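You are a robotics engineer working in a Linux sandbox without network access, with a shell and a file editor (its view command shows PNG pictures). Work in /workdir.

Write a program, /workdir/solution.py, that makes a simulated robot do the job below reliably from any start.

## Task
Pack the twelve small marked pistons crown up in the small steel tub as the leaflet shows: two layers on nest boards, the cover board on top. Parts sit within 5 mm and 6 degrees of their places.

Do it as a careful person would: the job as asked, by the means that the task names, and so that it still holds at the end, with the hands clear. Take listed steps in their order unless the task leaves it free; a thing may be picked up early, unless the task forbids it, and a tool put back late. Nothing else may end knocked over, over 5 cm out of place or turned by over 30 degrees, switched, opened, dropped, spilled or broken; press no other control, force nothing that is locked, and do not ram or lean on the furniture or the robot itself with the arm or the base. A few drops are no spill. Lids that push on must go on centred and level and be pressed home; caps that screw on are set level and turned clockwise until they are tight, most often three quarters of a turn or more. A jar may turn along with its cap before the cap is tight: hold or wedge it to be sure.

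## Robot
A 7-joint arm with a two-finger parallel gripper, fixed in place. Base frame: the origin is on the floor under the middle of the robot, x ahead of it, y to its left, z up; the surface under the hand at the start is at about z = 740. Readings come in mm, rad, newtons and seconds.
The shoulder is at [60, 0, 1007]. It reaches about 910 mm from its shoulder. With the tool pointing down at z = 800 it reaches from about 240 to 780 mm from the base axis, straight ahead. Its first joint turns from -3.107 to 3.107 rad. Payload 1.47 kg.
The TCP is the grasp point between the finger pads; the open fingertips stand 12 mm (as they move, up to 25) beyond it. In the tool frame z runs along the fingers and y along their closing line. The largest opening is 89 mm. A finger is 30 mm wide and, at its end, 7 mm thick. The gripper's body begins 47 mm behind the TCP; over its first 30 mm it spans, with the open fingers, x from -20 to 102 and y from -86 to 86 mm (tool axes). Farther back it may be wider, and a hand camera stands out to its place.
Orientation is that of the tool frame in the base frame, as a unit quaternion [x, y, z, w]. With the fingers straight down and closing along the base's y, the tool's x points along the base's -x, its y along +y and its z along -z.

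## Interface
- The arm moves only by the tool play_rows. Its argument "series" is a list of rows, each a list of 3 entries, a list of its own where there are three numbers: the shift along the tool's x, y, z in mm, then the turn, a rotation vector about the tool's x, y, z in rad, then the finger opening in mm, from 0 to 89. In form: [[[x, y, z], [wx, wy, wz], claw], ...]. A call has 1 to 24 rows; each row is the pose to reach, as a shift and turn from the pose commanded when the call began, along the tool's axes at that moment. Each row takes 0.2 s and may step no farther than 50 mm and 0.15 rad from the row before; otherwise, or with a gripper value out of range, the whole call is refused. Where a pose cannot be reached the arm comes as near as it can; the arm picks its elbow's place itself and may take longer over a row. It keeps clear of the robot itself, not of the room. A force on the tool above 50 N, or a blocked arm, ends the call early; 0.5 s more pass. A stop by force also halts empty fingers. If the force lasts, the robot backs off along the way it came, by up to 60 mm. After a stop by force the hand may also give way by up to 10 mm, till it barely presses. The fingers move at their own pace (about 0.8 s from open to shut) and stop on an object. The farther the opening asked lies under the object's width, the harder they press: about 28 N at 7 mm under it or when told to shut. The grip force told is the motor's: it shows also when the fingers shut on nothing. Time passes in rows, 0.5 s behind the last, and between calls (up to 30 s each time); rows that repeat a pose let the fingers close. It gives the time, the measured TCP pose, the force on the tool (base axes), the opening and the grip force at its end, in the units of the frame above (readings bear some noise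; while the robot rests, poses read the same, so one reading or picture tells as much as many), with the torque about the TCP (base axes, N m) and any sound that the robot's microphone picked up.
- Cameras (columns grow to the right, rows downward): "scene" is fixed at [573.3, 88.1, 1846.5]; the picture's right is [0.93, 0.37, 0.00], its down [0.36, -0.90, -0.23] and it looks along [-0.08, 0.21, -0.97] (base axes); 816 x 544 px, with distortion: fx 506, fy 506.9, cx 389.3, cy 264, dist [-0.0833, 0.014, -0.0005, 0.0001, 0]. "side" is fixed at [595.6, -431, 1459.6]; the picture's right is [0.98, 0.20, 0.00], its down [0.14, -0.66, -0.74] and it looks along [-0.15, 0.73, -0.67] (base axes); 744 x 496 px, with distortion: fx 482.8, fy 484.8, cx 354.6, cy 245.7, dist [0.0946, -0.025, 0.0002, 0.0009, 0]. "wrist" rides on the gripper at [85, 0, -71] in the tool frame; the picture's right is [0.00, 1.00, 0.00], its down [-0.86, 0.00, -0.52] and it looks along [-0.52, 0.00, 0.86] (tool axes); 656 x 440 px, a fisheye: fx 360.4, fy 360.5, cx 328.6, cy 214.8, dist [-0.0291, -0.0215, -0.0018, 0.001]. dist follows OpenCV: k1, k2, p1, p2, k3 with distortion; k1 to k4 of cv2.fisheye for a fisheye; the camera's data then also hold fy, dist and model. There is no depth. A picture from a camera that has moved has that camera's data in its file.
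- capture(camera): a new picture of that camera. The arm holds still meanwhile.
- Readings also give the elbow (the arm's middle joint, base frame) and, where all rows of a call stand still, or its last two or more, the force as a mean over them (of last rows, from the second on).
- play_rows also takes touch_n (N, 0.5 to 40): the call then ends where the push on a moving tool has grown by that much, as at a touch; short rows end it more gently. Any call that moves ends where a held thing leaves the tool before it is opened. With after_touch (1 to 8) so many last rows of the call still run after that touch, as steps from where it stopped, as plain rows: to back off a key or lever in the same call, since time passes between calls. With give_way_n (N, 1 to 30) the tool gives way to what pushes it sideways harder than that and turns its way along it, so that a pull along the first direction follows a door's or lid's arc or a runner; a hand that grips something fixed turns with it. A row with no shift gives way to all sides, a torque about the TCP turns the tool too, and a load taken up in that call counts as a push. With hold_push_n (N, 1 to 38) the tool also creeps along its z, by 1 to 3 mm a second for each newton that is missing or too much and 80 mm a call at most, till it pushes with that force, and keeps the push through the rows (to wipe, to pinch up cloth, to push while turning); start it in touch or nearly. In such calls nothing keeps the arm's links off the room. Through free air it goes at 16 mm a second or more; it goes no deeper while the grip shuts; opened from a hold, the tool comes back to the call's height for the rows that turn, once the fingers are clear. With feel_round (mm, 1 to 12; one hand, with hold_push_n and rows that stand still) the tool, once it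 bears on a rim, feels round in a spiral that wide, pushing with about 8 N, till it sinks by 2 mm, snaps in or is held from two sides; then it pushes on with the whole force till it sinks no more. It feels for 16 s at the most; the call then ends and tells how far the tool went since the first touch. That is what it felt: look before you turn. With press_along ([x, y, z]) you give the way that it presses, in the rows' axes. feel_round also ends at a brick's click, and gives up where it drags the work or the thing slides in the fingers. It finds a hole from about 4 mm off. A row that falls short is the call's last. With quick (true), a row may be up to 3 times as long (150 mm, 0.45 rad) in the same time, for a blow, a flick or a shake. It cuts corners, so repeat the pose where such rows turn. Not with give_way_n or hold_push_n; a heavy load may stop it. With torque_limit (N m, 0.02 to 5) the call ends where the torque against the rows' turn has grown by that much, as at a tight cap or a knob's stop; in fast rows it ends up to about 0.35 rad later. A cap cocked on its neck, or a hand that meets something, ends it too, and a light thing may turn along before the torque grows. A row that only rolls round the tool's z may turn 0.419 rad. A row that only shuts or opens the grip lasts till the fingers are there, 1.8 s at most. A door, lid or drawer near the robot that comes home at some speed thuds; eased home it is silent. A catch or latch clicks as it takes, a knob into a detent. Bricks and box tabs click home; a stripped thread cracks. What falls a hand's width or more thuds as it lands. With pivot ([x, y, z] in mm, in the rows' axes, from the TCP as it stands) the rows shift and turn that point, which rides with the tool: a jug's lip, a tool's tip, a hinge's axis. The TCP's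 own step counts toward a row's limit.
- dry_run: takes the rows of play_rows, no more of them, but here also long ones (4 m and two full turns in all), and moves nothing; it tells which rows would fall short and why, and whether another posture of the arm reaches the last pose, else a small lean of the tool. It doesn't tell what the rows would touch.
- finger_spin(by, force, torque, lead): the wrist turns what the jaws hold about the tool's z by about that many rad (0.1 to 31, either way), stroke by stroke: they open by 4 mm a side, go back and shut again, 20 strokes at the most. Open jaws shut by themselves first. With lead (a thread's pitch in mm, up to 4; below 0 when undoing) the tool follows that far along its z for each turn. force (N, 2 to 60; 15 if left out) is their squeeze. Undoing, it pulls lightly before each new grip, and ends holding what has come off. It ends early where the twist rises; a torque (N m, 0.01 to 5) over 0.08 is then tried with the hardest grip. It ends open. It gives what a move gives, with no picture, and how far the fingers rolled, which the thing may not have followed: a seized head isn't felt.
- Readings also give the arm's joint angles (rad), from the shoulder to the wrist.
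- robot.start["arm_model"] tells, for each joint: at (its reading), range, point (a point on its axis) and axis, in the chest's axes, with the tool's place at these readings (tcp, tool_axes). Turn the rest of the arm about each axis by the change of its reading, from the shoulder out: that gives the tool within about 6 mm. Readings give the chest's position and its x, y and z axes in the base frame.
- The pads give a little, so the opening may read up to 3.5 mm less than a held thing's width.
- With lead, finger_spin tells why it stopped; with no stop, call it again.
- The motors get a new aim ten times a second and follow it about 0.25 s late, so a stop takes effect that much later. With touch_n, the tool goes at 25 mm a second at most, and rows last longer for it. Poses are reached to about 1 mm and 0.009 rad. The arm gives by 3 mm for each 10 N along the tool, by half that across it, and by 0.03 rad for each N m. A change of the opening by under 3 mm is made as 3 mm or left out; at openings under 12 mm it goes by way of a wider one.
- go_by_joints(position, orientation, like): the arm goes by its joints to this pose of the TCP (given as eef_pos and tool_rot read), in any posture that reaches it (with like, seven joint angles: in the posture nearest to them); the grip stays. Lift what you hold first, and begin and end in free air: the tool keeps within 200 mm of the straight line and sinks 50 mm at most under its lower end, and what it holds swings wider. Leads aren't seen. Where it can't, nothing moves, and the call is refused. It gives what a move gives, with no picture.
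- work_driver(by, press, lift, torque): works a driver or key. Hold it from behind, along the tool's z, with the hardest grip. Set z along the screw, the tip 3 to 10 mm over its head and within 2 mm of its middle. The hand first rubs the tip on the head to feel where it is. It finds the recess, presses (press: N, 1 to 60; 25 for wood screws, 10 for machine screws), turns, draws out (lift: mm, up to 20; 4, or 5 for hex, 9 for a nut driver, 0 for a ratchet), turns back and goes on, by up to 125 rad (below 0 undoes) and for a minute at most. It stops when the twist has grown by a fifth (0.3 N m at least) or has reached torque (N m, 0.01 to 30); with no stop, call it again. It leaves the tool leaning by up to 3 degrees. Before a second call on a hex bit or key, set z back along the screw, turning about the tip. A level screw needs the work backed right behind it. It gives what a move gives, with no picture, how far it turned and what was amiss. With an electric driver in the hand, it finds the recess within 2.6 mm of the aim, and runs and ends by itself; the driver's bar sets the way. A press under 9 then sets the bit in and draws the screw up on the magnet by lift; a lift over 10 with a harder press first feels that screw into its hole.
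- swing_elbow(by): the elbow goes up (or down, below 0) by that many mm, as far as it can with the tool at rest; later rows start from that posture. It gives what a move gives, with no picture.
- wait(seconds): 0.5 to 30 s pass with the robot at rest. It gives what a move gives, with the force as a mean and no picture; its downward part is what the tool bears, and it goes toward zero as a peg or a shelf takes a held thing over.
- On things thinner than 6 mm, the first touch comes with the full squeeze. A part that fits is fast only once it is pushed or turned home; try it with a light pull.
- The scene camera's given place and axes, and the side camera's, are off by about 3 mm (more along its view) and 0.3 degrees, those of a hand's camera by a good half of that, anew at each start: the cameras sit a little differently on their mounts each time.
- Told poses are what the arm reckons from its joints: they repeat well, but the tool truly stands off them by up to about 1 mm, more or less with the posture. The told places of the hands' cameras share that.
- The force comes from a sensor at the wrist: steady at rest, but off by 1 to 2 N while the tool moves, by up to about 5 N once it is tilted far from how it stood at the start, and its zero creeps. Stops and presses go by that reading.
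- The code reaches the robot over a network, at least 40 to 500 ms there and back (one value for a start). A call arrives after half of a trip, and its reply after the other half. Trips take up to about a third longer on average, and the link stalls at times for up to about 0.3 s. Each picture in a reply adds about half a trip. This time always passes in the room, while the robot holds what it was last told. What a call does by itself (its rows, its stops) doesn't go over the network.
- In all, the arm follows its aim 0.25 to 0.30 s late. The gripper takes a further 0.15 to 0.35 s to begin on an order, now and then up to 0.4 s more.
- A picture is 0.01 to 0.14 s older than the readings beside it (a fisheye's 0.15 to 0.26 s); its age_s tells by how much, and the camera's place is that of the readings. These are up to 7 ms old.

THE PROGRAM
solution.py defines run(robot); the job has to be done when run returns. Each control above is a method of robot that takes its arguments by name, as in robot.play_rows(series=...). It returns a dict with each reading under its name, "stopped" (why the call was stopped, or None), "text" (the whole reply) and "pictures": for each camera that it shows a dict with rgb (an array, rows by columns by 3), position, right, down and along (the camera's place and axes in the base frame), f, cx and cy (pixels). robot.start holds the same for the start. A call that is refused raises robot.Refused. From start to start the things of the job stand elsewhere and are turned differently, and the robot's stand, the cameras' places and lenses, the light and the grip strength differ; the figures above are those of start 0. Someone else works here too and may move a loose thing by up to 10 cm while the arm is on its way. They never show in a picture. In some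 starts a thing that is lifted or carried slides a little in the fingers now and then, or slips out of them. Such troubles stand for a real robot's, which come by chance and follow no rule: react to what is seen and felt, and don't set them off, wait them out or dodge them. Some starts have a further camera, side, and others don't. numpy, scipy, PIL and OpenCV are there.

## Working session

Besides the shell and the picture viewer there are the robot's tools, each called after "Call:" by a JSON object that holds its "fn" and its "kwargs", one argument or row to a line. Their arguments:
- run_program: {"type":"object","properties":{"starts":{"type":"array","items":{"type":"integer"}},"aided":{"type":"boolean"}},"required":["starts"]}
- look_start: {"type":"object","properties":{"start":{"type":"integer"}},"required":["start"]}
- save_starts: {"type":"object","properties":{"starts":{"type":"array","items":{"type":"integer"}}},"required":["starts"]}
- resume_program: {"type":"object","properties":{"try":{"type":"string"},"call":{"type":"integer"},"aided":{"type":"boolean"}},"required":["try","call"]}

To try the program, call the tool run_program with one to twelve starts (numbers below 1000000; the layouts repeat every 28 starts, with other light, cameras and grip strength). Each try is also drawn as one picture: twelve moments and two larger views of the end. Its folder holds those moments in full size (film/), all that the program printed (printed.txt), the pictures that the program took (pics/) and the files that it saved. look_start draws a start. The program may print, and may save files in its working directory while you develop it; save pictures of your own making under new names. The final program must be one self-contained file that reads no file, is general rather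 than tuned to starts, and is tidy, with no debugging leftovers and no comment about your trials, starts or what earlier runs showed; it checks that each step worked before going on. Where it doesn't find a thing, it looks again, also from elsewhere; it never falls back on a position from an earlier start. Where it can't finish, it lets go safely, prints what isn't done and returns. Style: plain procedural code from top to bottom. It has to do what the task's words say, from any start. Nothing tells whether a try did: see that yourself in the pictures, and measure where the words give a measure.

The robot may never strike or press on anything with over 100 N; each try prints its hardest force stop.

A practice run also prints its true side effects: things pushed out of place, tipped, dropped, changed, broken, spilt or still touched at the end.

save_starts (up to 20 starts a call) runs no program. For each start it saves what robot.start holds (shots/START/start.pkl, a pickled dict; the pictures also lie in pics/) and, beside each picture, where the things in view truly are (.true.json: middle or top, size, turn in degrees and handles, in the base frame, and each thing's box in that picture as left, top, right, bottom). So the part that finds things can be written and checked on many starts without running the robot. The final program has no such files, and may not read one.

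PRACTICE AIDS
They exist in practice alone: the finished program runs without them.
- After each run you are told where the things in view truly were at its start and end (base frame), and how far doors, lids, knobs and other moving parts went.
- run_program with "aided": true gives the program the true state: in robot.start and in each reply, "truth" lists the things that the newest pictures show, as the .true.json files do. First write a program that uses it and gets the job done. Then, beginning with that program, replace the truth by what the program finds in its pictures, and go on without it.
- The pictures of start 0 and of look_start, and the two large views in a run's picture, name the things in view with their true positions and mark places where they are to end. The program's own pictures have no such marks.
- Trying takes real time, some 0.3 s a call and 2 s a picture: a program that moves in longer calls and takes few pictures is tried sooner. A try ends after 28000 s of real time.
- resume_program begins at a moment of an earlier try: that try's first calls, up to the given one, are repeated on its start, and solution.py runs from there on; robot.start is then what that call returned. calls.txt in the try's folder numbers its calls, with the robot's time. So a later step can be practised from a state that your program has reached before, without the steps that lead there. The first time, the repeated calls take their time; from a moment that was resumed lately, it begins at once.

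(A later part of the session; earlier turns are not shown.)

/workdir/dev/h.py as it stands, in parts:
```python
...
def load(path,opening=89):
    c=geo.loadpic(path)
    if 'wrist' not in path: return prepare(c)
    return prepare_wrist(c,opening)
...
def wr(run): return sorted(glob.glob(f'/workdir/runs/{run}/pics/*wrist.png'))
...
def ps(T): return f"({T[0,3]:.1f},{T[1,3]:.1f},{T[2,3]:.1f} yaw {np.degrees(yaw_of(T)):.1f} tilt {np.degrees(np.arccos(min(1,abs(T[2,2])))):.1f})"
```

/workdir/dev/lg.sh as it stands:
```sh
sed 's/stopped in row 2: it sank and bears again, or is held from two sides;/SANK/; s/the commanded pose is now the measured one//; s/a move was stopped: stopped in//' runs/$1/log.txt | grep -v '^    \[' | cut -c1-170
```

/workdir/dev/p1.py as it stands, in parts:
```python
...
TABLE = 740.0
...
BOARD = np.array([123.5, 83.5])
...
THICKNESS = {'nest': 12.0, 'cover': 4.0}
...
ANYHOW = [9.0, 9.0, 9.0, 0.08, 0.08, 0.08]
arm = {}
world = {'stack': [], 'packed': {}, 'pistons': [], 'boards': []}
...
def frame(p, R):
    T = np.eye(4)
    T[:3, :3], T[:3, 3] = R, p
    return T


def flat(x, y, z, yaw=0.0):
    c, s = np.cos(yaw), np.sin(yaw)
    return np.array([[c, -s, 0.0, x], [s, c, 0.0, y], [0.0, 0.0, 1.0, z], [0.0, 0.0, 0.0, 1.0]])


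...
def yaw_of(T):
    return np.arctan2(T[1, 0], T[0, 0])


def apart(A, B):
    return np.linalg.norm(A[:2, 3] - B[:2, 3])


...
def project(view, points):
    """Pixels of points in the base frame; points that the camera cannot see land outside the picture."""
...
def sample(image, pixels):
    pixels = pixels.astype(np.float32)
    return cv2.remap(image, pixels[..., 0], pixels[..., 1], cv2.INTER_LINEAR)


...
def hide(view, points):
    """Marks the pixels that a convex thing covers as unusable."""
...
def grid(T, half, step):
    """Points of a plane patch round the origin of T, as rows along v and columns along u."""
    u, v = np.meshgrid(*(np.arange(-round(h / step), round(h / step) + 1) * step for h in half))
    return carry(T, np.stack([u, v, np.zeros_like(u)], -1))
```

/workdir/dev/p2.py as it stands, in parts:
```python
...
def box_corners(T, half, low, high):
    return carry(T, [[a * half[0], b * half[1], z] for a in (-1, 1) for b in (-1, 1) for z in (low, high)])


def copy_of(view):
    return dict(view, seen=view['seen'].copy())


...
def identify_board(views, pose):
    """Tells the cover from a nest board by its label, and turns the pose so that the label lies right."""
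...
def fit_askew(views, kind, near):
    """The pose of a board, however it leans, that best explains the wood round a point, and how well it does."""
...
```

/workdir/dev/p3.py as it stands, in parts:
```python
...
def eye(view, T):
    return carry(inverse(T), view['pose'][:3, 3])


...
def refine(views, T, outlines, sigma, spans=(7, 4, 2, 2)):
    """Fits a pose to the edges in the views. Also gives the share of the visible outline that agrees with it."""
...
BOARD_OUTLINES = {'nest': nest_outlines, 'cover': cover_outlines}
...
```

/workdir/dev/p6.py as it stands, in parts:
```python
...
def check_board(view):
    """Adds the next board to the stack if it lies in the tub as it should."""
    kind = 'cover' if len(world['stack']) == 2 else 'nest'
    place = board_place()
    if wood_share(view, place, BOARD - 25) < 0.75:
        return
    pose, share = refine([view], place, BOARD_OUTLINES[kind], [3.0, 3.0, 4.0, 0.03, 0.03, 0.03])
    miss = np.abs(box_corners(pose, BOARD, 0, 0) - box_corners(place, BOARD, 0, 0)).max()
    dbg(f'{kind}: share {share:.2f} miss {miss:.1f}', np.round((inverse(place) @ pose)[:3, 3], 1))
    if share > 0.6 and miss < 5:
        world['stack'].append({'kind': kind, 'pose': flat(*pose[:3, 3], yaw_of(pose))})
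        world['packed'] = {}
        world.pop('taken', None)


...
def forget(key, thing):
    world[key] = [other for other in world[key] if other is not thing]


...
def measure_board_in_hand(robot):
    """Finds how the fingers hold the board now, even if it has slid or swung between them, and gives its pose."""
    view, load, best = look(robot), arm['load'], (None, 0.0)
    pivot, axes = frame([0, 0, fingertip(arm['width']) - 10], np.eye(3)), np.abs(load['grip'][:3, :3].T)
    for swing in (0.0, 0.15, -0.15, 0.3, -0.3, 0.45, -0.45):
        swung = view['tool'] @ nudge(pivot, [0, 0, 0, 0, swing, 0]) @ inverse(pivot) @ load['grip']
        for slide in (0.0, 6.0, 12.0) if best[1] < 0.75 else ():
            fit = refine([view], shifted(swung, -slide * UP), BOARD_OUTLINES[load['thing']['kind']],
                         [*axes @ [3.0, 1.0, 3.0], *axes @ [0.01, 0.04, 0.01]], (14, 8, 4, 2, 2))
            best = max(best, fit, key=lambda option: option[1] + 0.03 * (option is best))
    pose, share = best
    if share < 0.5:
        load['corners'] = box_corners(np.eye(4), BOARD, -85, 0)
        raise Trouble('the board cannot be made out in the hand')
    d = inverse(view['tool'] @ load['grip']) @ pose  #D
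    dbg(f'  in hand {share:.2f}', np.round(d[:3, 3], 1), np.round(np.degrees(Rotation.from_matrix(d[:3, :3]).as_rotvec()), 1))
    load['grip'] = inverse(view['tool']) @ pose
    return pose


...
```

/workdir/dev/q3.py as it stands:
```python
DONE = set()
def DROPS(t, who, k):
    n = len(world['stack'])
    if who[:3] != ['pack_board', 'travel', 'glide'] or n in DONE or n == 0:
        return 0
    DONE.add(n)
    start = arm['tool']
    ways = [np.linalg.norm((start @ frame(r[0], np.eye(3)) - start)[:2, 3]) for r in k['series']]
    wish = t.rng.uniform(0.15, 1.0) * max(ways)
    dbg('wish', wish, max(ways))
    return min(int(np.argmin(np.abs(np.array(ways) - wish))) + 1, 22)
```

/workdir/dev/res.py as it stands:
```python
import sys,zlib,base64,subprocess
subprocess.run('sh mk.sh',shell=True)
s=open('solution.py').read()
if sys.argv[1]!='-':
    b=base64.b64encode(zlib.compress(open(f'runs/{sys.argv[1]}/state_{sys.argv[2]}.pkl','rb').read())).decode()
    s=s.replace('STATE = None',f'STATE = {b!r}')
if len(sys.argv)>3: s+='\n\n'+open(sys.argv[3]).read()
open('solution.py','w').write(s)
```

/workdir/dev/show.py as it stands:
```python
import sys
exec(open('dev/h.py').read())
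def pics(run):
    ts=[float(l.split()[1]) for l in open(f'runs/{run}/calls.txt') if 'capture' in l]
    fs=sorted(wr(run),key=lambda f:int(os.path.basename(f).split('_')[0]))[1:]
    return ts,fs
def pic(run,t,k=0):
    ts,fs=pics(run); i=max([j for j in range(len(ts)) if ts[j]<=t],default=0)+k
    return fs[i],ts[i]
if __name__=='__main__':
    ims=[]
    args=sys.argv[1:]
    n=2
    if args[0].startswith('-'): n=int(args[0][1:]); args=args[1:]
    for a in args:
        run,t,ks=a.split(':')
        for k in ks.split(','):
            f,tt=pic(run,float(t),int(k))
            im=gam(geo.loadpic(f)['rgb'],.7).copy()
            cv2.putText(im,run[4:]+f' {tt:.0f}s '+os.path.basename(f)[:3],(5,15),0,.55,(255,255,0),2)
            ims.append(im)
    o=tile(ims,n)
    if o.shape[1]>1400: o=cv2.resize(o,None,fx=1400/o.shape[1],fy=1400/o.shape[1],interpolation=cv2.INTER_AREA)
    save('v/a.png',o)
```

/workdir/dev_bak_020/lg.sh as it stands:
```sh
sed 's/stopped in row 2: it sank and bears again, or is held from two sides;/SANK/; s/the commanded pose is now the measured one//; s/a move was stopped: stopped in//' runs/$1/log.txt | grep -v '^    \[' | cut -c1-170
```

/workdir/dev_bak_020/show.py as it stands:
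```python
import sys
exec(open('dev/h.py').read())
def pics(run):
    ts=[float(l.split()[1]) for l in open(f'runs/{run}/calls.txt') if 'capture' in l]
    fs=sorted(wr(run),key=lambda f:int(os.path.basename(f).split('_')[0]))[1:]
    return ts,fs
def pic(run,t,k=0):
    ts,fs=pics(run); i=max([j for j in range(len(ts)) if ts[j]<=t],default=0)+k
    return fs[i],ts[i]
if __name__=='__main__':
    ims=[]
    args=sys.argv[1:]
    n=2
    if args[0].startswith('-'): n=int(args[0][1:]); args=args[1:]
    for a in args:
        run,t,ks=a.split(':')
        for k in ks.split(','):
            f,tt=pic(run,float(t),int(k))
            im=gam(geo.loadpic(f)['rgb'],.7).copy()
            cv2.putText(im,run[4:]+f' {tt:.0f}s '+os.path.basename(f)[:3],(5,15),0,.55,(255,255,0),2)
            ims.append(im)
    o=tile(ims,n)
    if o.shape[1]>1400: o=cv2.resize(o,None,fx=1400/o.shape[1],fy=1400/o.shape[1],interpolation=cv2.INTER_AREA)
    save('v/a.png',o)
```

Call:
{"fn": "run_program", "kwargs": {
  "starts": [77,78,79,80,81,83,86,88]
}}

```text
start 77: the program ran to its end; ended at 1299 s after 551 calls; force stops 0; side effects: none; picture: runs/030_start77/film.png
truly, at the start (base frame, mm): 
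truly, at the end (base frame, mm): small steel tub middle [511.0, 448.0, 794.0], turned -45.0 degrees; nest board middle [512.0, 450.0, 811.0], turned -45.0 degrees; small marked piston middle [483.0, 538.0, 770.0], turned -91.0 degrees; small marked piston middle [539.0, 362.0, 770.0], turned -28.0 degrees; small marked piston middle [540.0, 477.0, 770.0], turned 35.0 degrees; small marked piston middle [541.0, 478.0, 819.0], turned 36.0 degrees; small marked piston middle [484.0, 538.0, 819.0], turned 112.0 degrees; small marked piston middle [598.0, 420.0, 819.0], turned -109.0 degrees; nest board middle [512.0, 450.0, 762.0], turned 134.0 degrees; small marked piston middle [483.0, 420.0, 770.0], turned 73.0 degrees; small marked piston middle [484.0, 420.0, 819.0], turned -85.0 degrees; small marked piston middle [427.0, 481.0, 770.0], turned 164.0 degrees; small marked piston middle [426.0, 479.0, 819.0], turned -160.0 degrees; small marked piston middle [541.0, 362.0, 819.0], turned -110.0 degrees; small marked piston middle [597.0, 418.0, 770.0], turned -165.0 degrees; cover board middle [512.0, 447.0, 856.0], turned -46.0 degrees
Looking again: the fingers shut to 0.0 mm instead of 6.0 mm
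Looking again: a move was stopped: test drop
Looking again: a move was stopped: stopped in row 8: the held thing left the tool; the commanded pose is now the measured one
Looking again: a move was stopped: test drop
All twelve pistons are packed and the cover board is on.

start 78: the program ran to its end; ended at 1141 s after 499 calls; force stops 0; side effects: none; picture: runs/030_start78/film.png
truly, at the start (base frame, mm): 
truly, at the end (base frame, mm): small steel tub middle [593.0, 432.0, 794.0], turned -47.0 degrees; nest board middle [593.0, 432.0, 811.0], turned 133.0 degrees; small marked piston middle [678.0, 399.0, 770.0], turned -41.0 degrees; small marked piston middle [619.0, 344.0, 770.0], turned -42.0 degrees; small marked piston middle [562.0, 404.0, 770.0], turned 38.0 degrees; small marked piston middle [619.0, 345.0, 819.0], turned 2.0 degrees; small marked piston middle [568.0, 520.0, 819.0], turned 97.0 degrees; small marked piston middle [679.0, 400.0, 819.0], turned -156.0 degrees; nest board middle [593.0, 432.0, 762.0], turned 132.0 degrees; small marked piston middle [624.0, 460.0, 770.0], turned 85.0 degrees; small marked piston middle [565.0, 405.0, 819.0], turned -86.0 degrees; small marked piston middle [568.0, 521.0, 770.0], turned 96.0 degrees; small marked piston middle [506.0, 464.0, 819.0], turned -157.0 degrees; small marked piston middle [624.0, 461.0, 819.0], turned -128.0 degrees; small marked piston middle [506.0, 465.0, 770.0], turned -32.0 degrees; cover board middle [592.0, 432.0, 856.0], turned -47.0 degrees
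Looking again: a move was stopped: test drop
Looking again: the fingers met something on their way down
Looking again: a move was stopped: test drop
All twelve pistons are packed and the cover board is on.

start 79: the program ran to its end; ended at 1238 s after 565 calls; force stops 0; side effects: none; picture: runs/030_start79/film.png
truly, at the start (base frame, mm): 
truly, at the end (base frame, mm): small steel tub middle [647.0, 357.0, 794.0], turned -45.0 degrees; nest board middle [647.0, 358.0, 762.0], turned -45.0 degrees; small marked piston middle [620.0, 445.0, 819.0], turned 146.0 degrees; small marked piston middle [677.0, 387.0, 770.0], turned -92.0 degrees; small marked piston middle [677.0, 272.0, 770.0], turned -97.0 degrees; small marked piston middle [678.0, 270.0, 819.0], turned -74.0 degrees; small marked piston middle [561.0, 385.0, 819.0], turned 121.0 degrees; small marked piston middle [736.0, 327.0, 819.0], turned -128.0 degrees; nest board middle [648.0, 356.0, 811.0], turned -45.0 degrees; small marked piston middle [734.0, 327.0, 770.0], turned -83.0 degrees; small marked piston middle [678.0, 385.0, 819.0], turned 90.0 degrees; small marked piston middle [620.0, 445.0, 770.0], turned -112.0 degrees; small marked piston middle [620.0, 329.0, 770.0], turned -130.0 degrees; small marked piston middle [618.0, 327.0, 819.0], turned 168.0 degrees; small marked piston middle [559.0, 386.0, 770.0], turned -141.0 degrees; cover board middle [648.0, 358.0, 856.0], turned -45.0 degrees
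Looking again: the fingers shut to 18.0 mm instead of 30.0 mm
Looking again: a move was stopped: test drop
Looking again: a move was stopped: test drop
All twelve pistons are packed and the cover board is on.

start 80: the program ran to its end; ended at 1605 s after 788 calls; force stops 0; side effects: none; picture: runs/030_start80/film.png
truly, at the start (base frame, mm): 
truly, at the end (base frame, mm): small steel tub middle [610.0, 407.0, 794.0], turned -42.0 degrees; nest board middle [610.0, 409.0, 762.0], turned -42.0 degrees; small marked piston middle [643.0, 322.0, 770.0], turned -120.0 degrees; small marked piston middle [636.0, 440.0, 770.0], turned 20.0 degrees; small marked piston middle [575.0, 495.0, 819.0], turned 17.0 degrees; small marked piston middle [643.0, 322.0, 819.0], turned -44.0 degrees; small marked piston middle [521.0, 432.0, 819.0], turned 159.0 degrees; small marked piston middle [697.0, 383.0, 819.0], turned -114.0 degrees; nest board middle [608.0, 408.0, 811.0], turned 138.0 degrees; small marked piston middle [521.0, 433.0, 770.0], turned 109.0 degrees; small marked piston middle [582.0, 377.0, 819.0], turned -28.0 degrees; small marked piston middle [575.0, 494.0, 770.0], turned 7.0 degrees; small marked piston middle [583.0, 378.0, 770.0], turned -49.0 degrees; small marked piston middle [637.0, 437.0, 819.0], turned -110.0 degrees; small marked piston middle [698.0, 384.0, 770.0], turned 144.0 degrees; cover board middle [566.0, 360.0, 861.0], turned -42.0 degrees
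Looking again: a move was stopped: stopped in row 6: the held thing left the tool; the commanded pose is now the measured one
Looking again: a move was stopped: test drop
Looking again: a move was stopped: stopped in row 6: the held thing left the tool; the commanded pose is now the measured one
Looking again: a move was stopped: test drop
Looking again: the fingers shut to 0.0 mm instead of 6.0 mm
Looking again: the fingers met something on their way down
Looking again: the fingers met something on their way down
Looking again: the fingers met something on their way down
Looking again: the fingers met something on their way down
Looking again: the fingers met something on their way down
Looking again: the fingers met something on their way down
Not done: 1 of the 3 boards and 3 of the 12 pistons are not packed.

start 81: the program ran to its end; ended at 1073 s after 517 calls; force stops 0; side effects: none; picture: runs/030_start81/film.png
truly, at the start (base frame, mm): 
truly, at the end (base frame, mm): small steel tub middle [620.0, 400.0, 794.0], turned -49.0 degrees; nest board middle [621.0, 399.0, 762.0], turned -48.0 degrees; small marked piston middle [644.0, 313.0, 770.0], turned -71.0 degrees; small marked piston middle [651.0, 427.0, 770.0], turned -31.0 degrees; small marked piston middle [590.0, 373.0, 770.0], turned 30.0 degrees; small marked piston middle [644.0, 311.0, 819.0], turned 12.0 degrees; small marked piston middle [536.0, 436.0, 819.0], turned 117.0 degrees; small marked piston middle [706.0, 364.0, 819.0], turned -160.0 degrees; nest board middle [620.0, 400.0, 811.0], turned -49.0 degrees; small marked piston middle [704.0, 366.0, 770.0], turned 98.0 degrees; small marked piston middle [590.0, 374.0, 819.0], turned -49.0 degrees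; small marked piston middle [596.0, 487.0, 770.0], turned -71.0 degrees; small marked piston middle [597.0, 489.0, 819.0], turned 165.0 degrees; small marked piston middle [652.0, 428.0, 819.0], turned 164.0 degrees; small marked piston middle [535.0, 434.0, 770.0], turned 47.0 degrees; cover board middle [620.0, 401.0, 856.0], turned -48.0 degrees
Looking again: the fingers met something on their way down
Looking again: a move was stopped: test drop
Looking again: a move was stopped: test drop
All twelve pistons are packed and the cover board is on.

start 83: the program ran to its end; ended at 1754 s after 842 calls; force stops 0; side effects: none; picture: runs/030_start83/film.png
truly, at the start (base frame, mm): 
truly, at the end (base frame, mm): small steel tub middle [550.0, 454.0, 794.0], turned 48.0 degrees; nest board middle [550.0, 456.0, 762.0], turned -132.0 degrees; small marked piston middle [527.0, 366.0, 770.0], turned -35.0 degrees; small marked piston middle [575.0, 544.0, 770.0], turned -126.0 degrees; small marked piston middle [519.0, 483.0, 770.0], turned 131.0 degrees; small marked piston middle [573.0, 544.0, 819.0], turned 43.0 degrees; small marked piston middle [464.0, 419.0, 819.0], turned 137.0 degrees; small marked piston middle [526.0, 367.0, 819.0], turned -125.0 degrees; nest board middle [550.0, 454.0, 811.0], turned -132.0 degrees; small marked piston middle [635.0, 488.0, 770.0], turned 130.0 degrees; small marked piston middle [518.0, 482.0, 819.0], turned -83.0 degrees; small marked piston middle [465.0, 420.0, 770.0], turned -138.0 degrees; small marked piston middle [582.0, 428.0, 770.0], turned -157.0 degrees; small marked piston middle [636.0, 488.0, 819.0], turned 137.0 degrees; small marked piston middle [582.0, 427.0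, 819.0], turned 44.0 degrees; cover board middle [505.0, 398.0, 862.0], turned 22.0 degrees
Looking again: a move was stopped: stopped in row 5: the held thing left the tool; the commanded pose is now the measured one
Looking again: a move was stopped: test drop
Looking again: the load has left the fingers
Looking again: the arm fell short of a pose
While letting go: a move was stopped: stopped in row 4: the held thing left the tool; the commanded pose is now the measured one
Looking again: a move was stopped: test drop
Looking again: the tub cannot be made out
Looking again: the tub cannot be made out
Looking again: the tub cannot be made out
Looking again: the tub cannot be made out
Looking again: the tub cannot be made out
Looking again: the tub cannot be made out
Not done: 1 of the 3 boards and 0 of the 12 pistons are not packed.

start 86: the program ran to its end; ended at 1311 s after 639 calls; force stops 0; side effects: none; picture: runs/030_start86/film.png
truly, at the start (base frame, mm): 
truly, at the end (base frame, mm): small steel tub middle [598.0, 334.0, 794.0], turned 56.0 degrees; nest board middle [599.0, 334.0, 762.0], turned -124.0 degrees; small marked piston middle [565.0, 356.0, 770.0], turned -146.0 degrees; small marked piston middle [678.0, 379.0, 770.0], turned -145.0 degrees; small marked piston middle [517.0, 288.0, 819.0], turned 22.0 degrees; small marked piston middle [677.0, 377.0, 819.0], turned 3.0 degrees; small marked piston middle [586.0, 242.0, 819.0], turned 67.0 degrees; small marked piston middle [609.0, 424.0, 819.0], turned -115.0 degrees; nest board middle [597.0, 333.0, 811.0], turned -124.0 degrees; small marked piston middle [610.0, 424.0, 770.0], turned -86.0 degrees; small marked piston middle [632.0, 309.0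, 819.0], turned -44.0 degrees; small marked piston middle [587.0, 244.0, 770.0], turned -117.0 degrees; small marked piston middle [632.0, 311.0, 770.0], turned 169.0 degrees; small marked piston middle [563.0, 356.0, 819.0], turned 102.0 degrees; small marked piston middle [518.0, 287.0, 770.0], turned 22.0 degrees; cover board middle [598.0, 333.0, 856.0], turned 56.0 degrees
Looking again: the piston has slid in the fingers
Looking again: a move was stopped: test drop
Looking again: the piston has slid in the fingers
Looking again: a move was stopped: stopped in row 6: the held thing left the tool; the commanded pose is now the measured one
Looking again: the fingers shut to 40.5 mm instead of 52.0 mm
Looking again: the piston has slid in the fingers
Looking again: the fingers shut to 40.0 mm instead of 52.0 mm
Looking again: a move was stopped: test drop
Looking again: a board lies askew and out of reach
All twelve pistons are packed and the cover board is on.

start 88: the program ran to its end; ended at 803 s after 411 calls; force stops 0; side effects: none; picture: runs/030_start88/film.png
truly, at the start (base frame, mm): 
truly, at the end (base frame, mm): 
Looking again: a move was stopped: stopped in row 8: the held thing left the tool; the commanded pose is now the measured one
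Looking again: a move was stopped: test drop
Looking again: the tub cannot be made out
Looking again: the tub cannot be made out
Looking again: the tub cannot be made out
Looking again: the tub cannot be made out
Looking again: the tub cannot be made out
Looking again: the tub cannot be made out
Not done: 2 of the 3 boards and 6 of the 12 pistons are not packed.
```

```bash
cd /workdir && for s in 80 83 88; do echo == $s; sh dev/lg.sh 030_start$s | awk '/DROP/{n++} {a[NR]=$0; if(/DROP/) last=NR} END{for(i=last-2;i<=last+14;i++) print a[i]}' | cut -c1-150; done; sed -n '/^def fit_askew/,/^def /p' dev/p2.py; grep -n "^def " dev/p2.py
```

```text
== 80
wish 130.07364606011728 210.33328417654252

DROP ['pack_board', 'travel', 'glide'] 11 [561.0, 353.1, 931.5]

Trouble: 1029.5 a move was stopped: test drop
retrieve 0.46 [558.  353.1 900.1] [-0.21  0.19  0.96]
retrieve 0.36 [494.  334.7 857.9] [0.57 0.66 0.49]
retrieve 0.58 [557.  350.4 886.5] [-0.19  0.12  0.98]
  cost 1.6 width 6.0 lean 0

Trouble: 1066.4 the fingers shut to 0.0 mm instead of 6.0 mm
retrieve 0.22 [495.4 374.9 854.5] [-0.01  0.92  0.39]
retrieve 0.39 [470.4 420.1 869. ] [-0.64  0.67  0.37]
tub 0.54 0.78 tub 0.50 0.78 0 loose boards and  in 10 views
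cover: share 0.47 miss 7.7 [-0.9  3.2  5.3]
fallen? [596. 276. 841.] [589. 282. 854.] [ 0.57 -0.25  0.78] 0.91
prepare fallen [589. 282.] [533. 216.] True -65
== 83
wish 190.48824273669797 256.3985795089767

DROP ['pack_board', 'travel', 'glide'] 17 [505.1, 396.7, 930.1]

Trouble: 1347.4 a move was stopped: test drop
retrieve 0.38 [421.9 340.7 881.1] [0.86 0.27 0.42]
retrieve 0.46 [435.1 358.4 895.5] [-0.84 -0.4   0.38]
retrieve 0.34 [468.1 397.8 815.7] [-0.18  0.34  0.92]
retrieve 0.34 [470.1 390.8 825.1] [-0.17  0.31  0.94]
retrieve 0.30 [439.1 439.  874.2] [-0.64  0.73  0.23]
tub 0.54 0.60 tub 0.52 0.60 0 loose boards and  in 10 views

Trouble: 1452.9 the tub cannot be made out
tub 0.52 0.57 tub 0.51 0.60 0 loose boards and  in 10 views

Trouble: 1516.0 the tub cannot be made out
tub 0.52 0.61 tub 0.49 0.59 0 loose boards and  in 10 views
== 88
wish 238.61900487476214 263.7921701947087

DROP ['pack_board', 'travel', 'glide'] 13 [598.5, 425.5, 943.1]

Trouble: 402.3 a move was stopped: test drop
retrieve 0.29 [684.8 533.5 850.9] [0.58 0.72 0.39]
retrieve 0.27 [684.2 529.6 862.1] [0.55 0.73 0.4 ]
retrieve 0.18 [681.1 526.2 844.6] [0.58 0.66 0.48]
retrieve 0.17 [677.4 525.  850.3] [0.57 0.65 0.5 ]
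retrieve 0.19 [670.3 519.6 866.4] [0.38 0.86 0.34]
tub 0.40 0.16 tub 0.41 0.24 1 loose boards and duuddd in 10 views

Trouble: 505.4 the tub cannot be made out
tub 0.40 0.21 tub 0.37 0.17 1 loose boards and dduddu in 10 views

Trouble: 563.0 the tub cannot be made out
tub 0.43 0.23 tub 0.42 0.20 1 loose boards and uddddu in 10 views
def fit_askew(views, kind, near):
    """The pose of a board, however it leans, that best explains the wood round a point, and how well it does."""
    inside, around = grid(np.eye(4), BOARD - 6, 19.5).reshape(-1, 3), rectangle(BOARD + 12, 0.0)[::2, :3]
    strays = [copy_of(view) for view in views]
    for view in strays:
        for board in world['boards'] + world['stack'][-1:]:
            hide(view, box_corners(board['pose'], BOARD, -THICKNESS['nest'], 0))
    chance, poses = np.random.default_rng(0), np.array([[*near, 0.0, 0.0, 0.0]])
    for spread in 0.82 ** np.arange(20):
        changes = chance.normal(0, spread, (800, 6)) * [90, 90, 40, 1.0, 0.4, 0.4]
        poses = np.vstack([poses, poses[np.arange(800) % len(poses)] + changes])
        axes = Rotation.from_euler('zxy', poses[:, 3:]).as_matrix()
        poses[:, 2] = np.maximum(poses[:, 2], TABLE + np.abs(axes[:, 2, :2]) @ BOARD)
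        points, score = poses[:, None, :3] + np.vstack([inside, around]) @ axes.transpose(0, 2, 1), 0
        for view, stray in zip(views, strays):
            pixels = project(view, points)
            wood, seen, new = (sample(image, pixels) for image in (view['wood'], view['seen'], stray['seen']))
            score += (wood * (seen + new) + 1 - seen)[:, :len(inside)].mean(1) - (wood * new)[:, len(inside):].mean(1)
        best = np.argsort(-score * (axes[:, 2, 2] > 0.3))[:int(4 + 60 * spread)]
        poses, pose = poses[best], frame(poses[best[0], :3], axes[best[0]])
    return refine(views, pose @ flat(0, 0, THICKNESS[kind] / 2), BOARD_OUTLINES[kind], ANYHOW, (10, 6, 4, 2, 2))


def map_table(views):
3:def patch(view, T, half, step, *keys):
8:def mosaic(views, T, half, step, key):
14:def blend(views, T, half, step, key):
22:def box_corners(T, half, low, high):
26:def copy_of(view):
30:def without_tub(view):
36:def best_rectangle(inner, outer, T, step, half, band):
53:def detect_tub(views, near, half):
59:def detect_boards(views, near, half):
74:def identify_board(views, pose):
85:def label_contrast(views, tub):
100:def end_score(view, T, half):
119:def end_kind(view, T):
126:def detect_standing(view, T, half, least=0.7):
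141:def hide_piston(view, T):
145:def stray_rays(view, T, half, step):
166:def rays_meet(points, rays, middles, axes):
176:def resting_height(axis):
181:def fit_fallen(views, near):
200:def detect_fallen(views, T, half, count):
218:def fit_askew(views, kind, near):
241:def map_table(views):
```

```bash
cd /workdir && python3 dev/show.py -3 030_start80:1029.5:1,2,3 030_start83:1347.4:1,2,3 030_start88:402.3:1,2,3
```

```text
(no output)
```

View /workdir/v/a.png

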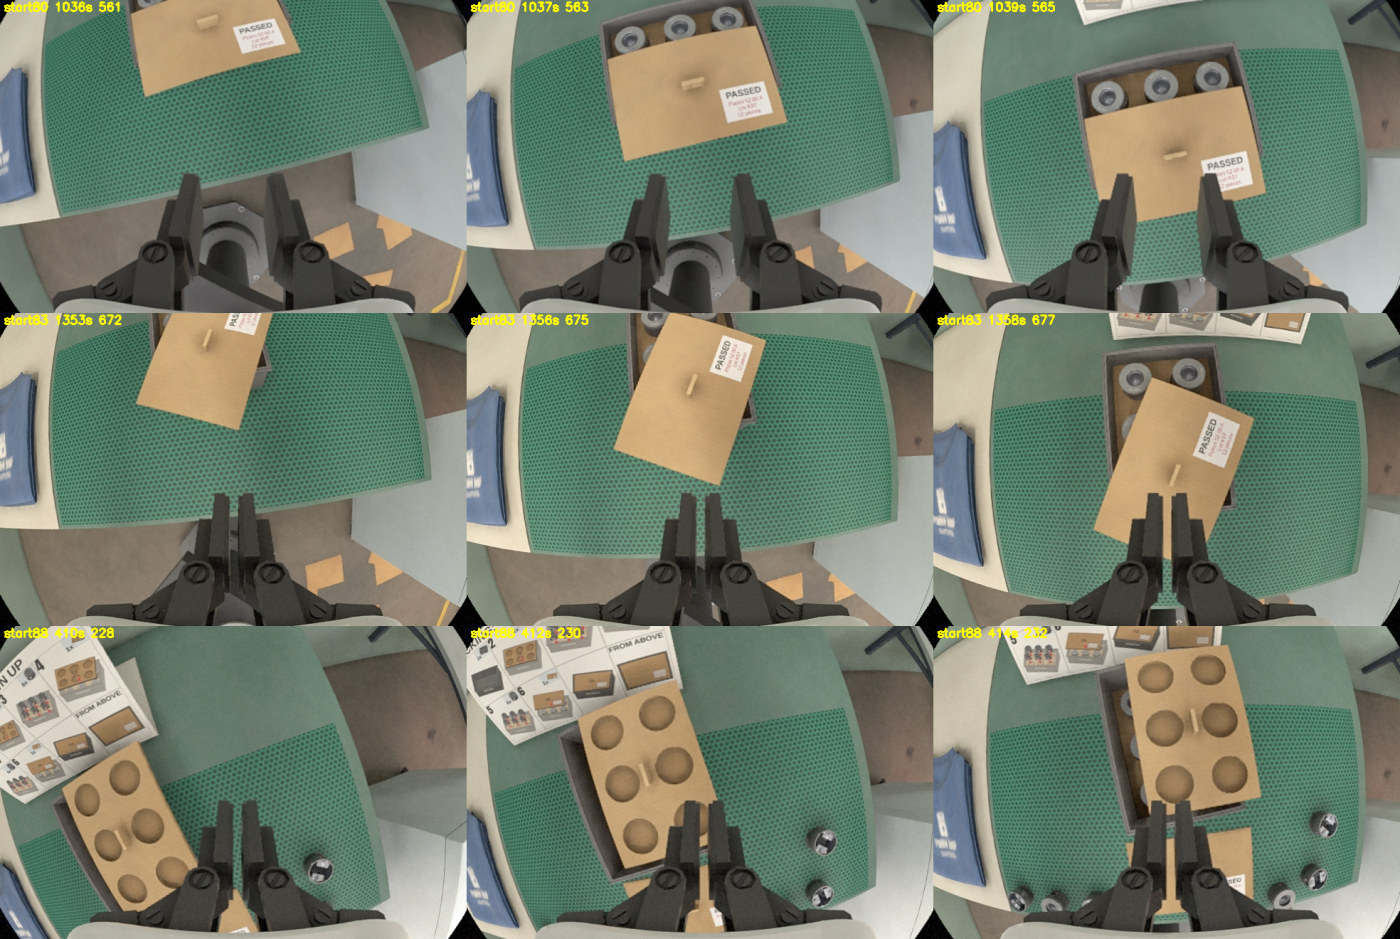

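```bash
cd /workdir && sed -n 1,84p dev/p2.py; cat > dev/ak.py <<'E'
import re,sys
exec(open('dev/h.py').read())
def askew_cases(run):
    d=f'runs/{run}'
    if not os.path.exists(d+'/trace.txt'): return
    tr=[l for l in open(d+'/trace.txt') if not l.startswith('REF')]
    fs=sorted(wr(run),key=lambda f:int(os.path.basename(f).split('_')[0]))
    ncap=sum(' capt ' in l for l in tr); fs=fs[len(fs)-ncap:]
    st=sorted(glob.glob(d+'/state_*.pkl'),key=lambda f:int(f.split('_')[-1][:-4]))
    k=-1;grp=[];w=14;last=-99
    for l in tr:
        n=int(l.split()[0]); m=re.search(r' w([\d.]+) F',l)
        if m: w=float(m.group(1))
        if ' capt ' in l:
            k+=1
            if 'retrieve_board>look_down' in l:
                grp.append(fs[k])
                if len(grp)==3:
                    s=[f for f in st if int(f.split('_')[-1][:-4])<n]
                    if s: yield s[-1],grp,w
                    grp=[]
def setup(state,grp,w):
    W,A=pickle.load(open(state,'rb')); world.clear(); world.update(W); arm.update(A)
    kind='cover' if len(world['stack'])==2 else 'nest'
    views=[load(f,w) for f in grp]
    bs=[b for b in world['boards'] if b['kind']==kind]
    if not bs: return None
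    b=min(bs,key=lambda b:apart(b['pose'],views[0]['pose'])); forget('boards',b)
    return views,kind,(b['pose'][:3,3]+world['tub'][:3,3])/2
ALL=[]
for r in sorted(glob.glob('runs/0[23][0-9]_*')):
    seen={}
    for c in askew_cases(os.path.basename(r)):
        seen[c[0]]=seen.get(c[0],0)+1
        if seen[c[0]]<=2: ALL.append((os.path.basename(r),)+c)
if __name__=='__main__':
    if len(sys.argv)>1: exec(open(sys.argv[1]).read())
    part=int(sys.argv[2]) if len(sys.argv)>2 else None
    for i,(r,s,g,w) in enumerate(ALL):
        if part is not None and i%2!=part: continue
        x=setup(s,g,w)
        if x is None: continue
        t=time.time(); pose,share=fit_askew(*x)
        print(f'{i:02d}',r,os.path.basename(g[0])[:3],x[1],len(world['stack']),f'{share:.2f}',ps(pose),f'{time.time()-t:.1f}s',flush=True)
E
echo > dev/e0.py; (python3 dev/ak.py dev/e0.py 0 & python3 dev/ak.py dev/e0.py 1; wait) | sort > v/ak0.txt; cat v/ak0.txt
```

```text
# ---------------------------------------------------------------- finding things

def patch(view, T, half, step, *keys):
    pixels = project(view, grid(T, half, step))
    return [sample(view[key], pixels) for key in keys]


def mosaic(views, T, half, step, key):
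    """The most that any of the views sees of one colour on a plane patch, and where any of them sees at all."""
    patches = np.array([patch(view, T, half, step, key, 'seen') for view in views])
    return (patches[:, 0] * patches[:, 1]).max(0), patches[:, 1].max(0)


def blend(views, T, half, step, key):
    """Like a mosaic, but each place is taken mostly from the views that look at it most steeply."""
    points = grid(T, half, step)
    patches = np.array([patch(view, T, half, step, key, 'seen') for view in views])
    weights = patches[:, 1] * [unit(view['pose'][:3, 3] - points)[..., 2] ** 12 for view in views]
    return (patches[:, 0] * weights).sum(0) / (weights.sum(0) + 1e-12), patches[:, 1].max(0)


def box_corners(T, half, low, high):
    return carry(T, [[a * half[0], b * half[1], z] for a in (-1, 1) for b in (-1, 1) for z in (low, high)])


def copy_of(view):
    return dict(view, seen=view['seen'].copy())


def without_tub(view):
    view = copy_of(view)
    hide(view, box_corners(world['tub'], TUB_OUTSIDE, TABLE - RIM, 0.0))
    return view


def best_rectangle(inner, outer, T, step, half, band):
    """Pose and score of the rectangle that has most of one map along its inside and of the other round it."""
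    reach = np.hypot(*half) + 20
    points = grid(np.eye(4), (reach, reach), step)
    best = (T, -1.0)
    for yaw in np.radians(np.arange(0, 180, 4)):
        edge = (np.abs(carry(flat(0, 0, 0, -yaw), points)[..., :2]) - half).max(-1)
        inside, outside = ((edge < -1) & (edge > -band)), ((edge > 1) & (edge < 12))
        score = (cv2.filter2D(inner, -1, inside / inside.sum(), borderType=cv2.BORDER_CONSTANT)
                 * cv2.filter2D(outer, -1, outside / outside.sum(), borderType=cv2.BORDER_CONSTANT))
        row, column = np.unravel_index(score.argmax(), score.shape)
        if score[row, column] > best[1]:
            offset = (np.array([column, row]) - np.array(score.shape[::-1]) // 2) * step
            best = (T @ flat(*offset, 0, yaw), score[row, column])
    return best


def detect_tub(views, near, half):
    T = flat(near[0], near[1], RIM)
    colour, seen = mosaic(views, T, (half, half), 4.0, 'colour')
    return best_rectangle(seen - colour, colour + 0.5 * (1 - seen), T, 4.0, TUB_OUTSIDE, 9)


def detect_boards(views, near, half):
    """Loose boards on the table, each with its kind and the pose of its top."""
    T = flat(near[0], near[1], TABLE + 8)
    wood, seen = blend(views, T, (half, half), 4.0, 'wood')
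    points = grid(T, (half, half), 4.0)
    boards = []
    for _ in range(3):
        pose, score = best_rectangle(wood + 0.5 * (1 - seen), 1 - wood, T, 4.0, BOARD, 30)
        if score < 0.6:
            break
        wood[(np.abs(carry(inverse(pose), points)[..., :2]) < BOARD + 4).all(-1)] = 0
        boards.append(identify_board(views, pose))
    return boards


def identify_board(views, pose):
    """Tells the cover from a nest board by its label, and turns the pose so that the label lies right."""
    blank = []
    for side in (1, -1):
        wood, seen = mosaic(views, pose @ flat(*(side * LABEL), 0), (26, 16), 2.0, 'wood')
        blank.append((seen - wood).sum() / max(seen.sum(), 0.3 * seen.size))
    kind = 'cover' if max(blank) > 0.75 else 'nest'
    yaw = yaw_of(pose) + (np.pi if kind == 'cover' and blank[1] > blank[0] else 0.0)
    return {'kind': kind, 'pose': flat(*pose[:2, 3], TABLE + THICKNESS[kind], yaw)}


00 026_start10 043 nest 0 0.96 (499.3,534.7,860.7 yaw -24.9 tilt 0.5) 2.3s
01 026_start10 064 nest 0 0.98 (373.0,727.1,752.7 yaw 36.1 tilt 0.6) 2.3s
02 026_start12 046 nest 0 0.94 (691.6,-49.0,819.8 yaw 17.2 tilt 32.6) 2.1s
03 026_start12 062 nest 0 0.95 (693.5,-49.8,819.7 yaw 18.1 tilt 32.6) 2.2s
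04 026_start15 041 nest 0 0.97 (581.7,321.5,859.8 yaw 36.1 tilt 0.3) 2.4s
05 026_start15 063 nest 0 0.99 (419.7,434.4,752.3 yaw -45.3 tilt 0.5) 2.3s
06 026_start18 042 nest 0 0.98 (328.2,655.4,810.7 yaw 131.4 tilt 28.1) 2.1s
07 026_start18 064 nest 0 1.00 (270.5,692.0,752.8 yaw -43.1 tilt 0.8) 2.1s
08 026_start2 042 nest 0 0.94 (578.5,368.6,861.1 yaw -124.2 tilt 0.8) 2.1s
09 026_start2 063 nest 0 0.97 (436.8,626.1,751.0 yaw 42.9 tilt 0.5) 1.8s
10 026_start26 052 nest 0 0.83 (589.0,415.7,861.0 yaw 29.2 tilt 0.6) 2.1s
11 026_start26 073 nest 0 0.93 (483.6,534.0,751.5 yaw 131.8 tilt 0.7) 2.1s
12 026_start27 042 nest 0 1.00 (514.1,524.8,861.0 yaw 45.9 tilt 0.2) 2.2s
13 026_start27 063 nest 0 0.99 (442.8,683.5,752.7 yaw 34.9 tilt 0.7) 2.4s
14 026_start4 042 nest 0 0.99 (417.8,595.4,752.9 yaw 37.2 tilt 0.4) 2.2s
15 027_start1 075 nest 0 0.97 (756.2,251.6,818.2 yaw 6.1 tilt 26.5) 2.2s
16 027_start1 096 nest 0 0.99 (799.3,216.5,753.9 yaw -152.8 tilt 0.9) 2.2s
17 027_start12 044 nest 0 0.95 (689.4,-22.0,814.9 yaw 35.4 tilt 25.8) 2.1s
18 027_start12 068 nest 0 0.98 (712.3,48.9,752.6 yaw -93.4 tilt 0.8) 2.2s
19 027_start21 045 nest 0 0.98 (654.6,269.0,753.2 yaw 33.2 tilt 0.2) 2.1s
20 027_start21 099 nest 0 0.96 (648.2,270.7,753.8 yaw -143.0 tilt 0.3) 2.2s
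21 027_start40 045 nest 0 0.99 (688.2,-11.3,812.5 yaw 35.8 tilt 24.6) 2.0s
22 027_start40 067 nest 0 0.99 (710.6,50.3,752.8 yaw -93.7 tilt 0.9) 2.3s
23 027_start7 045 nest 0 0.98 (360.5,550.7,810.5 yaw -50.7 tilt 28.3) 2.2s
24 027_start7 069 nest 0 0.99 (314.9,587.9,752.9 yaw -48.5 tilt 0.5) 1.9s
25 027_start9 052 nest 0 0.99 (375.5,643.9,752.8 yaw -122.7 tilt 0.5) 2.2s
26 028_start21 045 nest 0 0.98 (654.5,266.7,753.7 yaw 31.7 tilt 0.3) 2.0s
27 029_start77 045 nest 0 0.99 (721.7,215.9,753.0 yaw -39.5 tilt 0.6) 2.2s
28 029_start84 595 cover 2 1.00 (348.1,297.4,745.3 yaw 132.2 tilt 0.8) 2.0s
29 030_start77 223 nest 1 0.94 (345.9,592.3,812.9 yaw -45.3 tilt 29.6) 2.2s
30 030_start77 242 nest 1 1.00 (289.9,620.1,752.6 yaw -52.9 tilt 0.5) 2.1s
31 030_start77 274 nest 1 0.99 (285.8,616.8,752.9 yaw -52.7 tilt 0.5) 2.1s
32 030_start77 552 cover 2 1.00 (399.7,337.4,798.8 yaw -45.6 tilt 41.5) 2.0s
33 030_start77 570 cover 2 0.99 (355.3,292.0,745.1 yaw 136.3 tilt 0.7) 2.1s
34 030_start78 194 nest 1 0.99 (440.9,639.1,810.0 yaw -88.5 tilt 22.6) 2.0s
35 030_start78 213 nest 1 1.00 (410.9,665.2,752.9 yaw 121.1 tilt 0.6) 2.1s
36 030_start78 516 cover 2 0.89 (464.9,312.1,744.2 yaw -47.0 tilt 0.1) 1.8s
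37 030_start79 248 nest 1 1.00 (798.9,199.5,814.6 yaw 134.9 tilt 29.7) 2.1s
38 030_start79 268 nest 1 0.98 (856.8,159.0,753.5 yaw -58.8 tilt 0.9) 2.3s
39 030_start79 559 cover 2 1.00 (548.9,257.9,805.4 yaw -45.1 tilt 47.4) 1.9s
40 030_start79 577 cover 2 1.00 (498.8,216.7,745.2 yaw -43.8 tilt 0.7) 1.8s
41 030_start80 250 nest 1 0.96 (777.3,273.9,819.1 yaw -1.1 tilt 27.3) 2.4s
42 030_start80 269 nest 1 0.98 (880.9,194.5,752.9 yaw 40.1 tilt 0.3) 2.3s
43 030_start80 561 cover 2 0.38 (498.1,362.2,866.2 yaw 93.3 tilt 68.0) 2.2s
44 030_start80 567 cover 2 0.37 (494.6,332.9,863.1 yaw 77.0 tilt 60.4) 2.0s
45 030_start81 244 nest 1 0.89 (778.0,243.4,814.6 yaw 140.1 tilt 27.9) 2.9s
46 030_start81 264 nest 1 0.99 (814.1,189.0,753.1 yaw 148.5 tilt 0.4) 2.3s
47 030_start81 535 cover 2 1.00 (495.3,258.0,744.5 yaw -49.5 tilt 0.4) 2.2s
48 030_start83 233 nest 1 0.16 (636.8,359.4,823.0 yaw -127.6 tilt 63.7) 2.5s
49 030_start83 250 nest 1 0.99 (792.6,235.4,753.0 yaw -97.1 tilt 0.6) 2.2s
50 030_start83 672 cover 2 0.46 (437.0,361.9,889.6 yaw -0.6 tilt 66.4) 1.9s
51 030_start83 679 cover 2 0.33 (446.2,444.6,882.9 yaw -57.7 tilt 73.2) 2.1s
52 030_start86 233 nest 1 0.93 (714.3,196.5,753.4 yaw 56.2 tilt 0.3) 2.3s
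53 030_start86 642 cover 2 0.00 (115.9,-29.6,868.0 yaw -104.2 tilt 52.4) 1.9s
54 030_start86 651 cover 2 0.45 (816.5,588.4,846.5 yaw 24.6 tilt 44.1) 1.9s
55 030_start88 228 nest 1 0.29 (684.2,533.0,852.8 yaw 63.4 tilt 67.1) 2.0s
56 030_start88 234 nest 1 0.26 (683.9,528.6,861.7 yaw -114.2 tilt 66.7) 2.2s
```

```bash
cd /workdir && cat > dev/e1.py <<'E'
def fit_askew(views, kind, near):
    """The pose of a board, however it leans, that best explains the wood round a point, and how well it does."""
    face, gains = grid(np.eye(4), BOARD - 6, 13.0).reshape(-1, 3), []
    for view in views:
        stray = copy_of(view)
        for board in world['boards'] + world['stack'][-1:]:
            hide(stray, box_corners(board['pose'], BOARD, -THICKNESS['nest'], 0))
        gains.append(view['wood'] * (1.3 * view['seen'] + 0.7 * stray['seen']) - view['seen'])
    chance, poses = np.random.default_rng(0), np.array([[*near, 0.0, 0.0, 0.0]])
    for spread in 0.82 ** np.arange(20):
        changes = chance.normal(0, spread, (800, 6)) * [90, 90, 40, 1.0, 0.4, 0.4]
        poses = np.vstack([poses, poses[np.arange(800) % len(poses)] + changes])
        axes = Rotation.from_euler('zxy', poses[:, 3:]).as_matrix()
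        poses[:, 2] = np.maximum(poses[:, 2], TABLE + np.abs(axes[:, 2, :2]) @ BOARD)
        points, score = poses[:, None, :3] + face @ axes.transpose(0, 2, 1), 0
        for view, gain in zip(views, gains):
            rays = view['pose'][:3, 3] - points
            size = np.abs(rays @ axes[:, :, 2:])[..., 0] / np.linalg.norm(rays, axis=-1) ** 3
            score += (size * sample(gain, project(view, points))).sum(1)
        best = np.argsort(-score * (axes[:, 2, 2] > 0.3))[:int(4 + 60 * spread)]
        poses, pose = poses[best], frame(poses[best[0], :3], axes[best[0]])
    return refine(views, pose @ flat(0, 0, THICKNESS[kind] / 2), BOARD_OUTLINES[kind], ANYHOW, (10, 6, 4, 2, 2))
E
(python3 dev/ak.py dev/e1.py 0 & python3 dev/ak.py dev/e1.py 1; wait) | sort > v/ak1.txt; paste <(cut -d' ' -f1-6 v/ak0.txt) <(cut -d' ' -f6- v/ak1.txt) | awk '$6<0.8 || $7<0.8'; python3 dev/show.py -3 $(grep -h "t.* test drop" /dev/null; echo 030_start83:$(grep -m1 "test drop" runs/030_start83/log.txt | cut -d' ' -f2):1,2,3 030_start86:$(grep "test drop" runs/030_start86/log.txt | tail -1| cut -d' ' -f2):1,2,3)
```

```text
43 030_start80 561 cover 2 0.38	1.00 (563.7,357.8,851.8 yaw 138.4 tilt 3.0) 2.8s
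44 030_start80 567 cover 2 0.37	0.62 (558.1,350.5,890.6 yaw 135.6 tilt 13.0) 2.8s
48 030_start83 233 nest 1 0.16	0.99 (607.4,401.4,861.2 yaw 54.8 tilt 0.3) 3.2s
50 030_start83 672 cover 2 0.46	1.00 (505.8,398.1,852.4 yaw -158.3 tilt 0.2) 3.3s
51 030_start83 679 cover 2 0.33	1.00 (505.9,398.0,852.7 yaw 21.6 tilt 0.2) 3.0s
53 030_start86 642 cover 2 0.00	1.00 (596.6,333.0,845.8 yaw -124.2 tilt 0.8) 3.0s
54 030_start86 651 cover 2 0.45	1.00 (596.5,332.5,845.6 yaw -124.2 tilt 0.3) 3.0s
55 030_start88 228 nest 1 0.29	0.98 (605.4,433.9,860.5 yaw 51.0 tilt 0.5) 3.5s
56 030_start88 234 nest 1 0.26	0.97 (605.5,433.8,860.7 yaw 51.0 tilt 0.3) 3.2s
```

View /workdir/v/a.png

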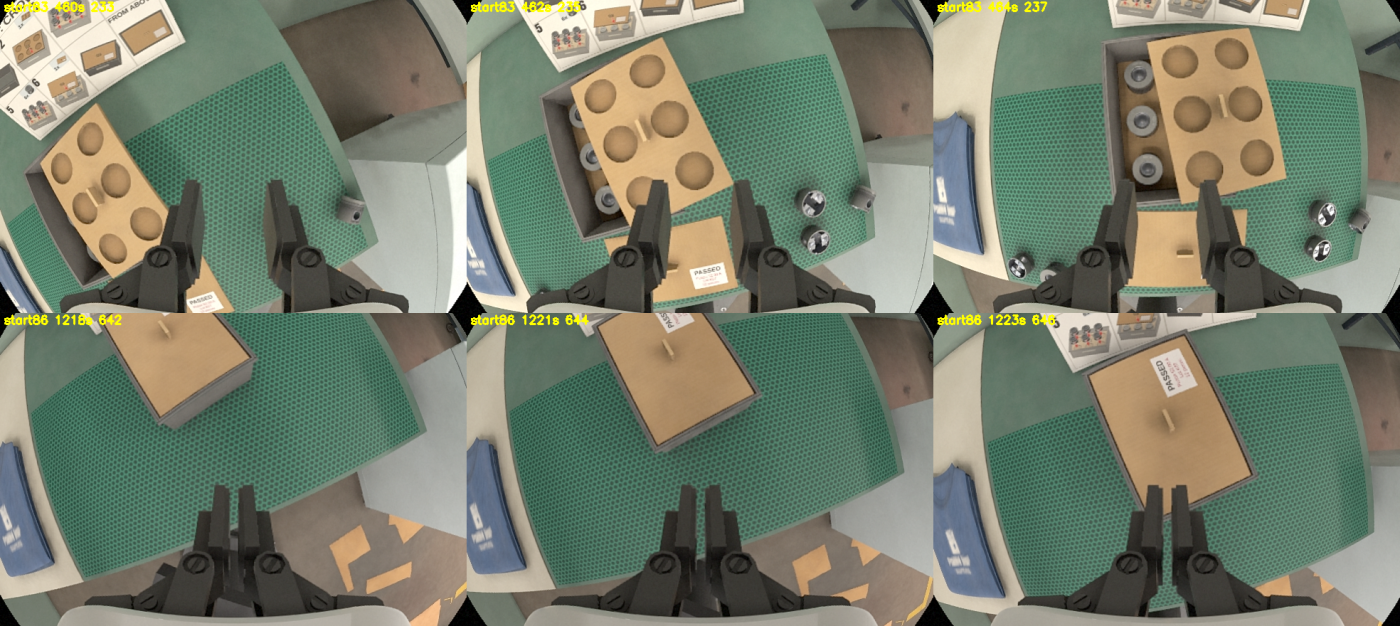

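```bash
cd /workdir && python3 - <<'E'
p='dev/p2.py'; s=open(p).read()
a=s.index('def fit_askew'); b=s.index('def map_table')
s=s[:a]+open('dev/e1.py').read()+'\n\n'+s[b:]; open(p,'w').write(s)
p='dev/p6.py'; s=open(p).read()
s=s.replace("""    if share < 0.5:
        return
    if box_corners(pose""","""    if share < 0.75:
        return
    if box_corners(pose""")
s=s.replace("""    if share > 0.6 and miss < 5:
        world['stack']""","""    right_way_round = np.cos(yaw_of(identify_board([view], pose)['pose']) - yaw_of(place)) > 0
    if share > 0.6 and miss < 5 and right_way_round:
        world['stack']""")
open(p,'w').write(s)
E
awk '{print $6}' v/ak1.txt | sort | head -4; python3 dev/res.py - - dev/q3.py
```

```text
0.62
0.83
0.89
0.89
1846 solution.py
```

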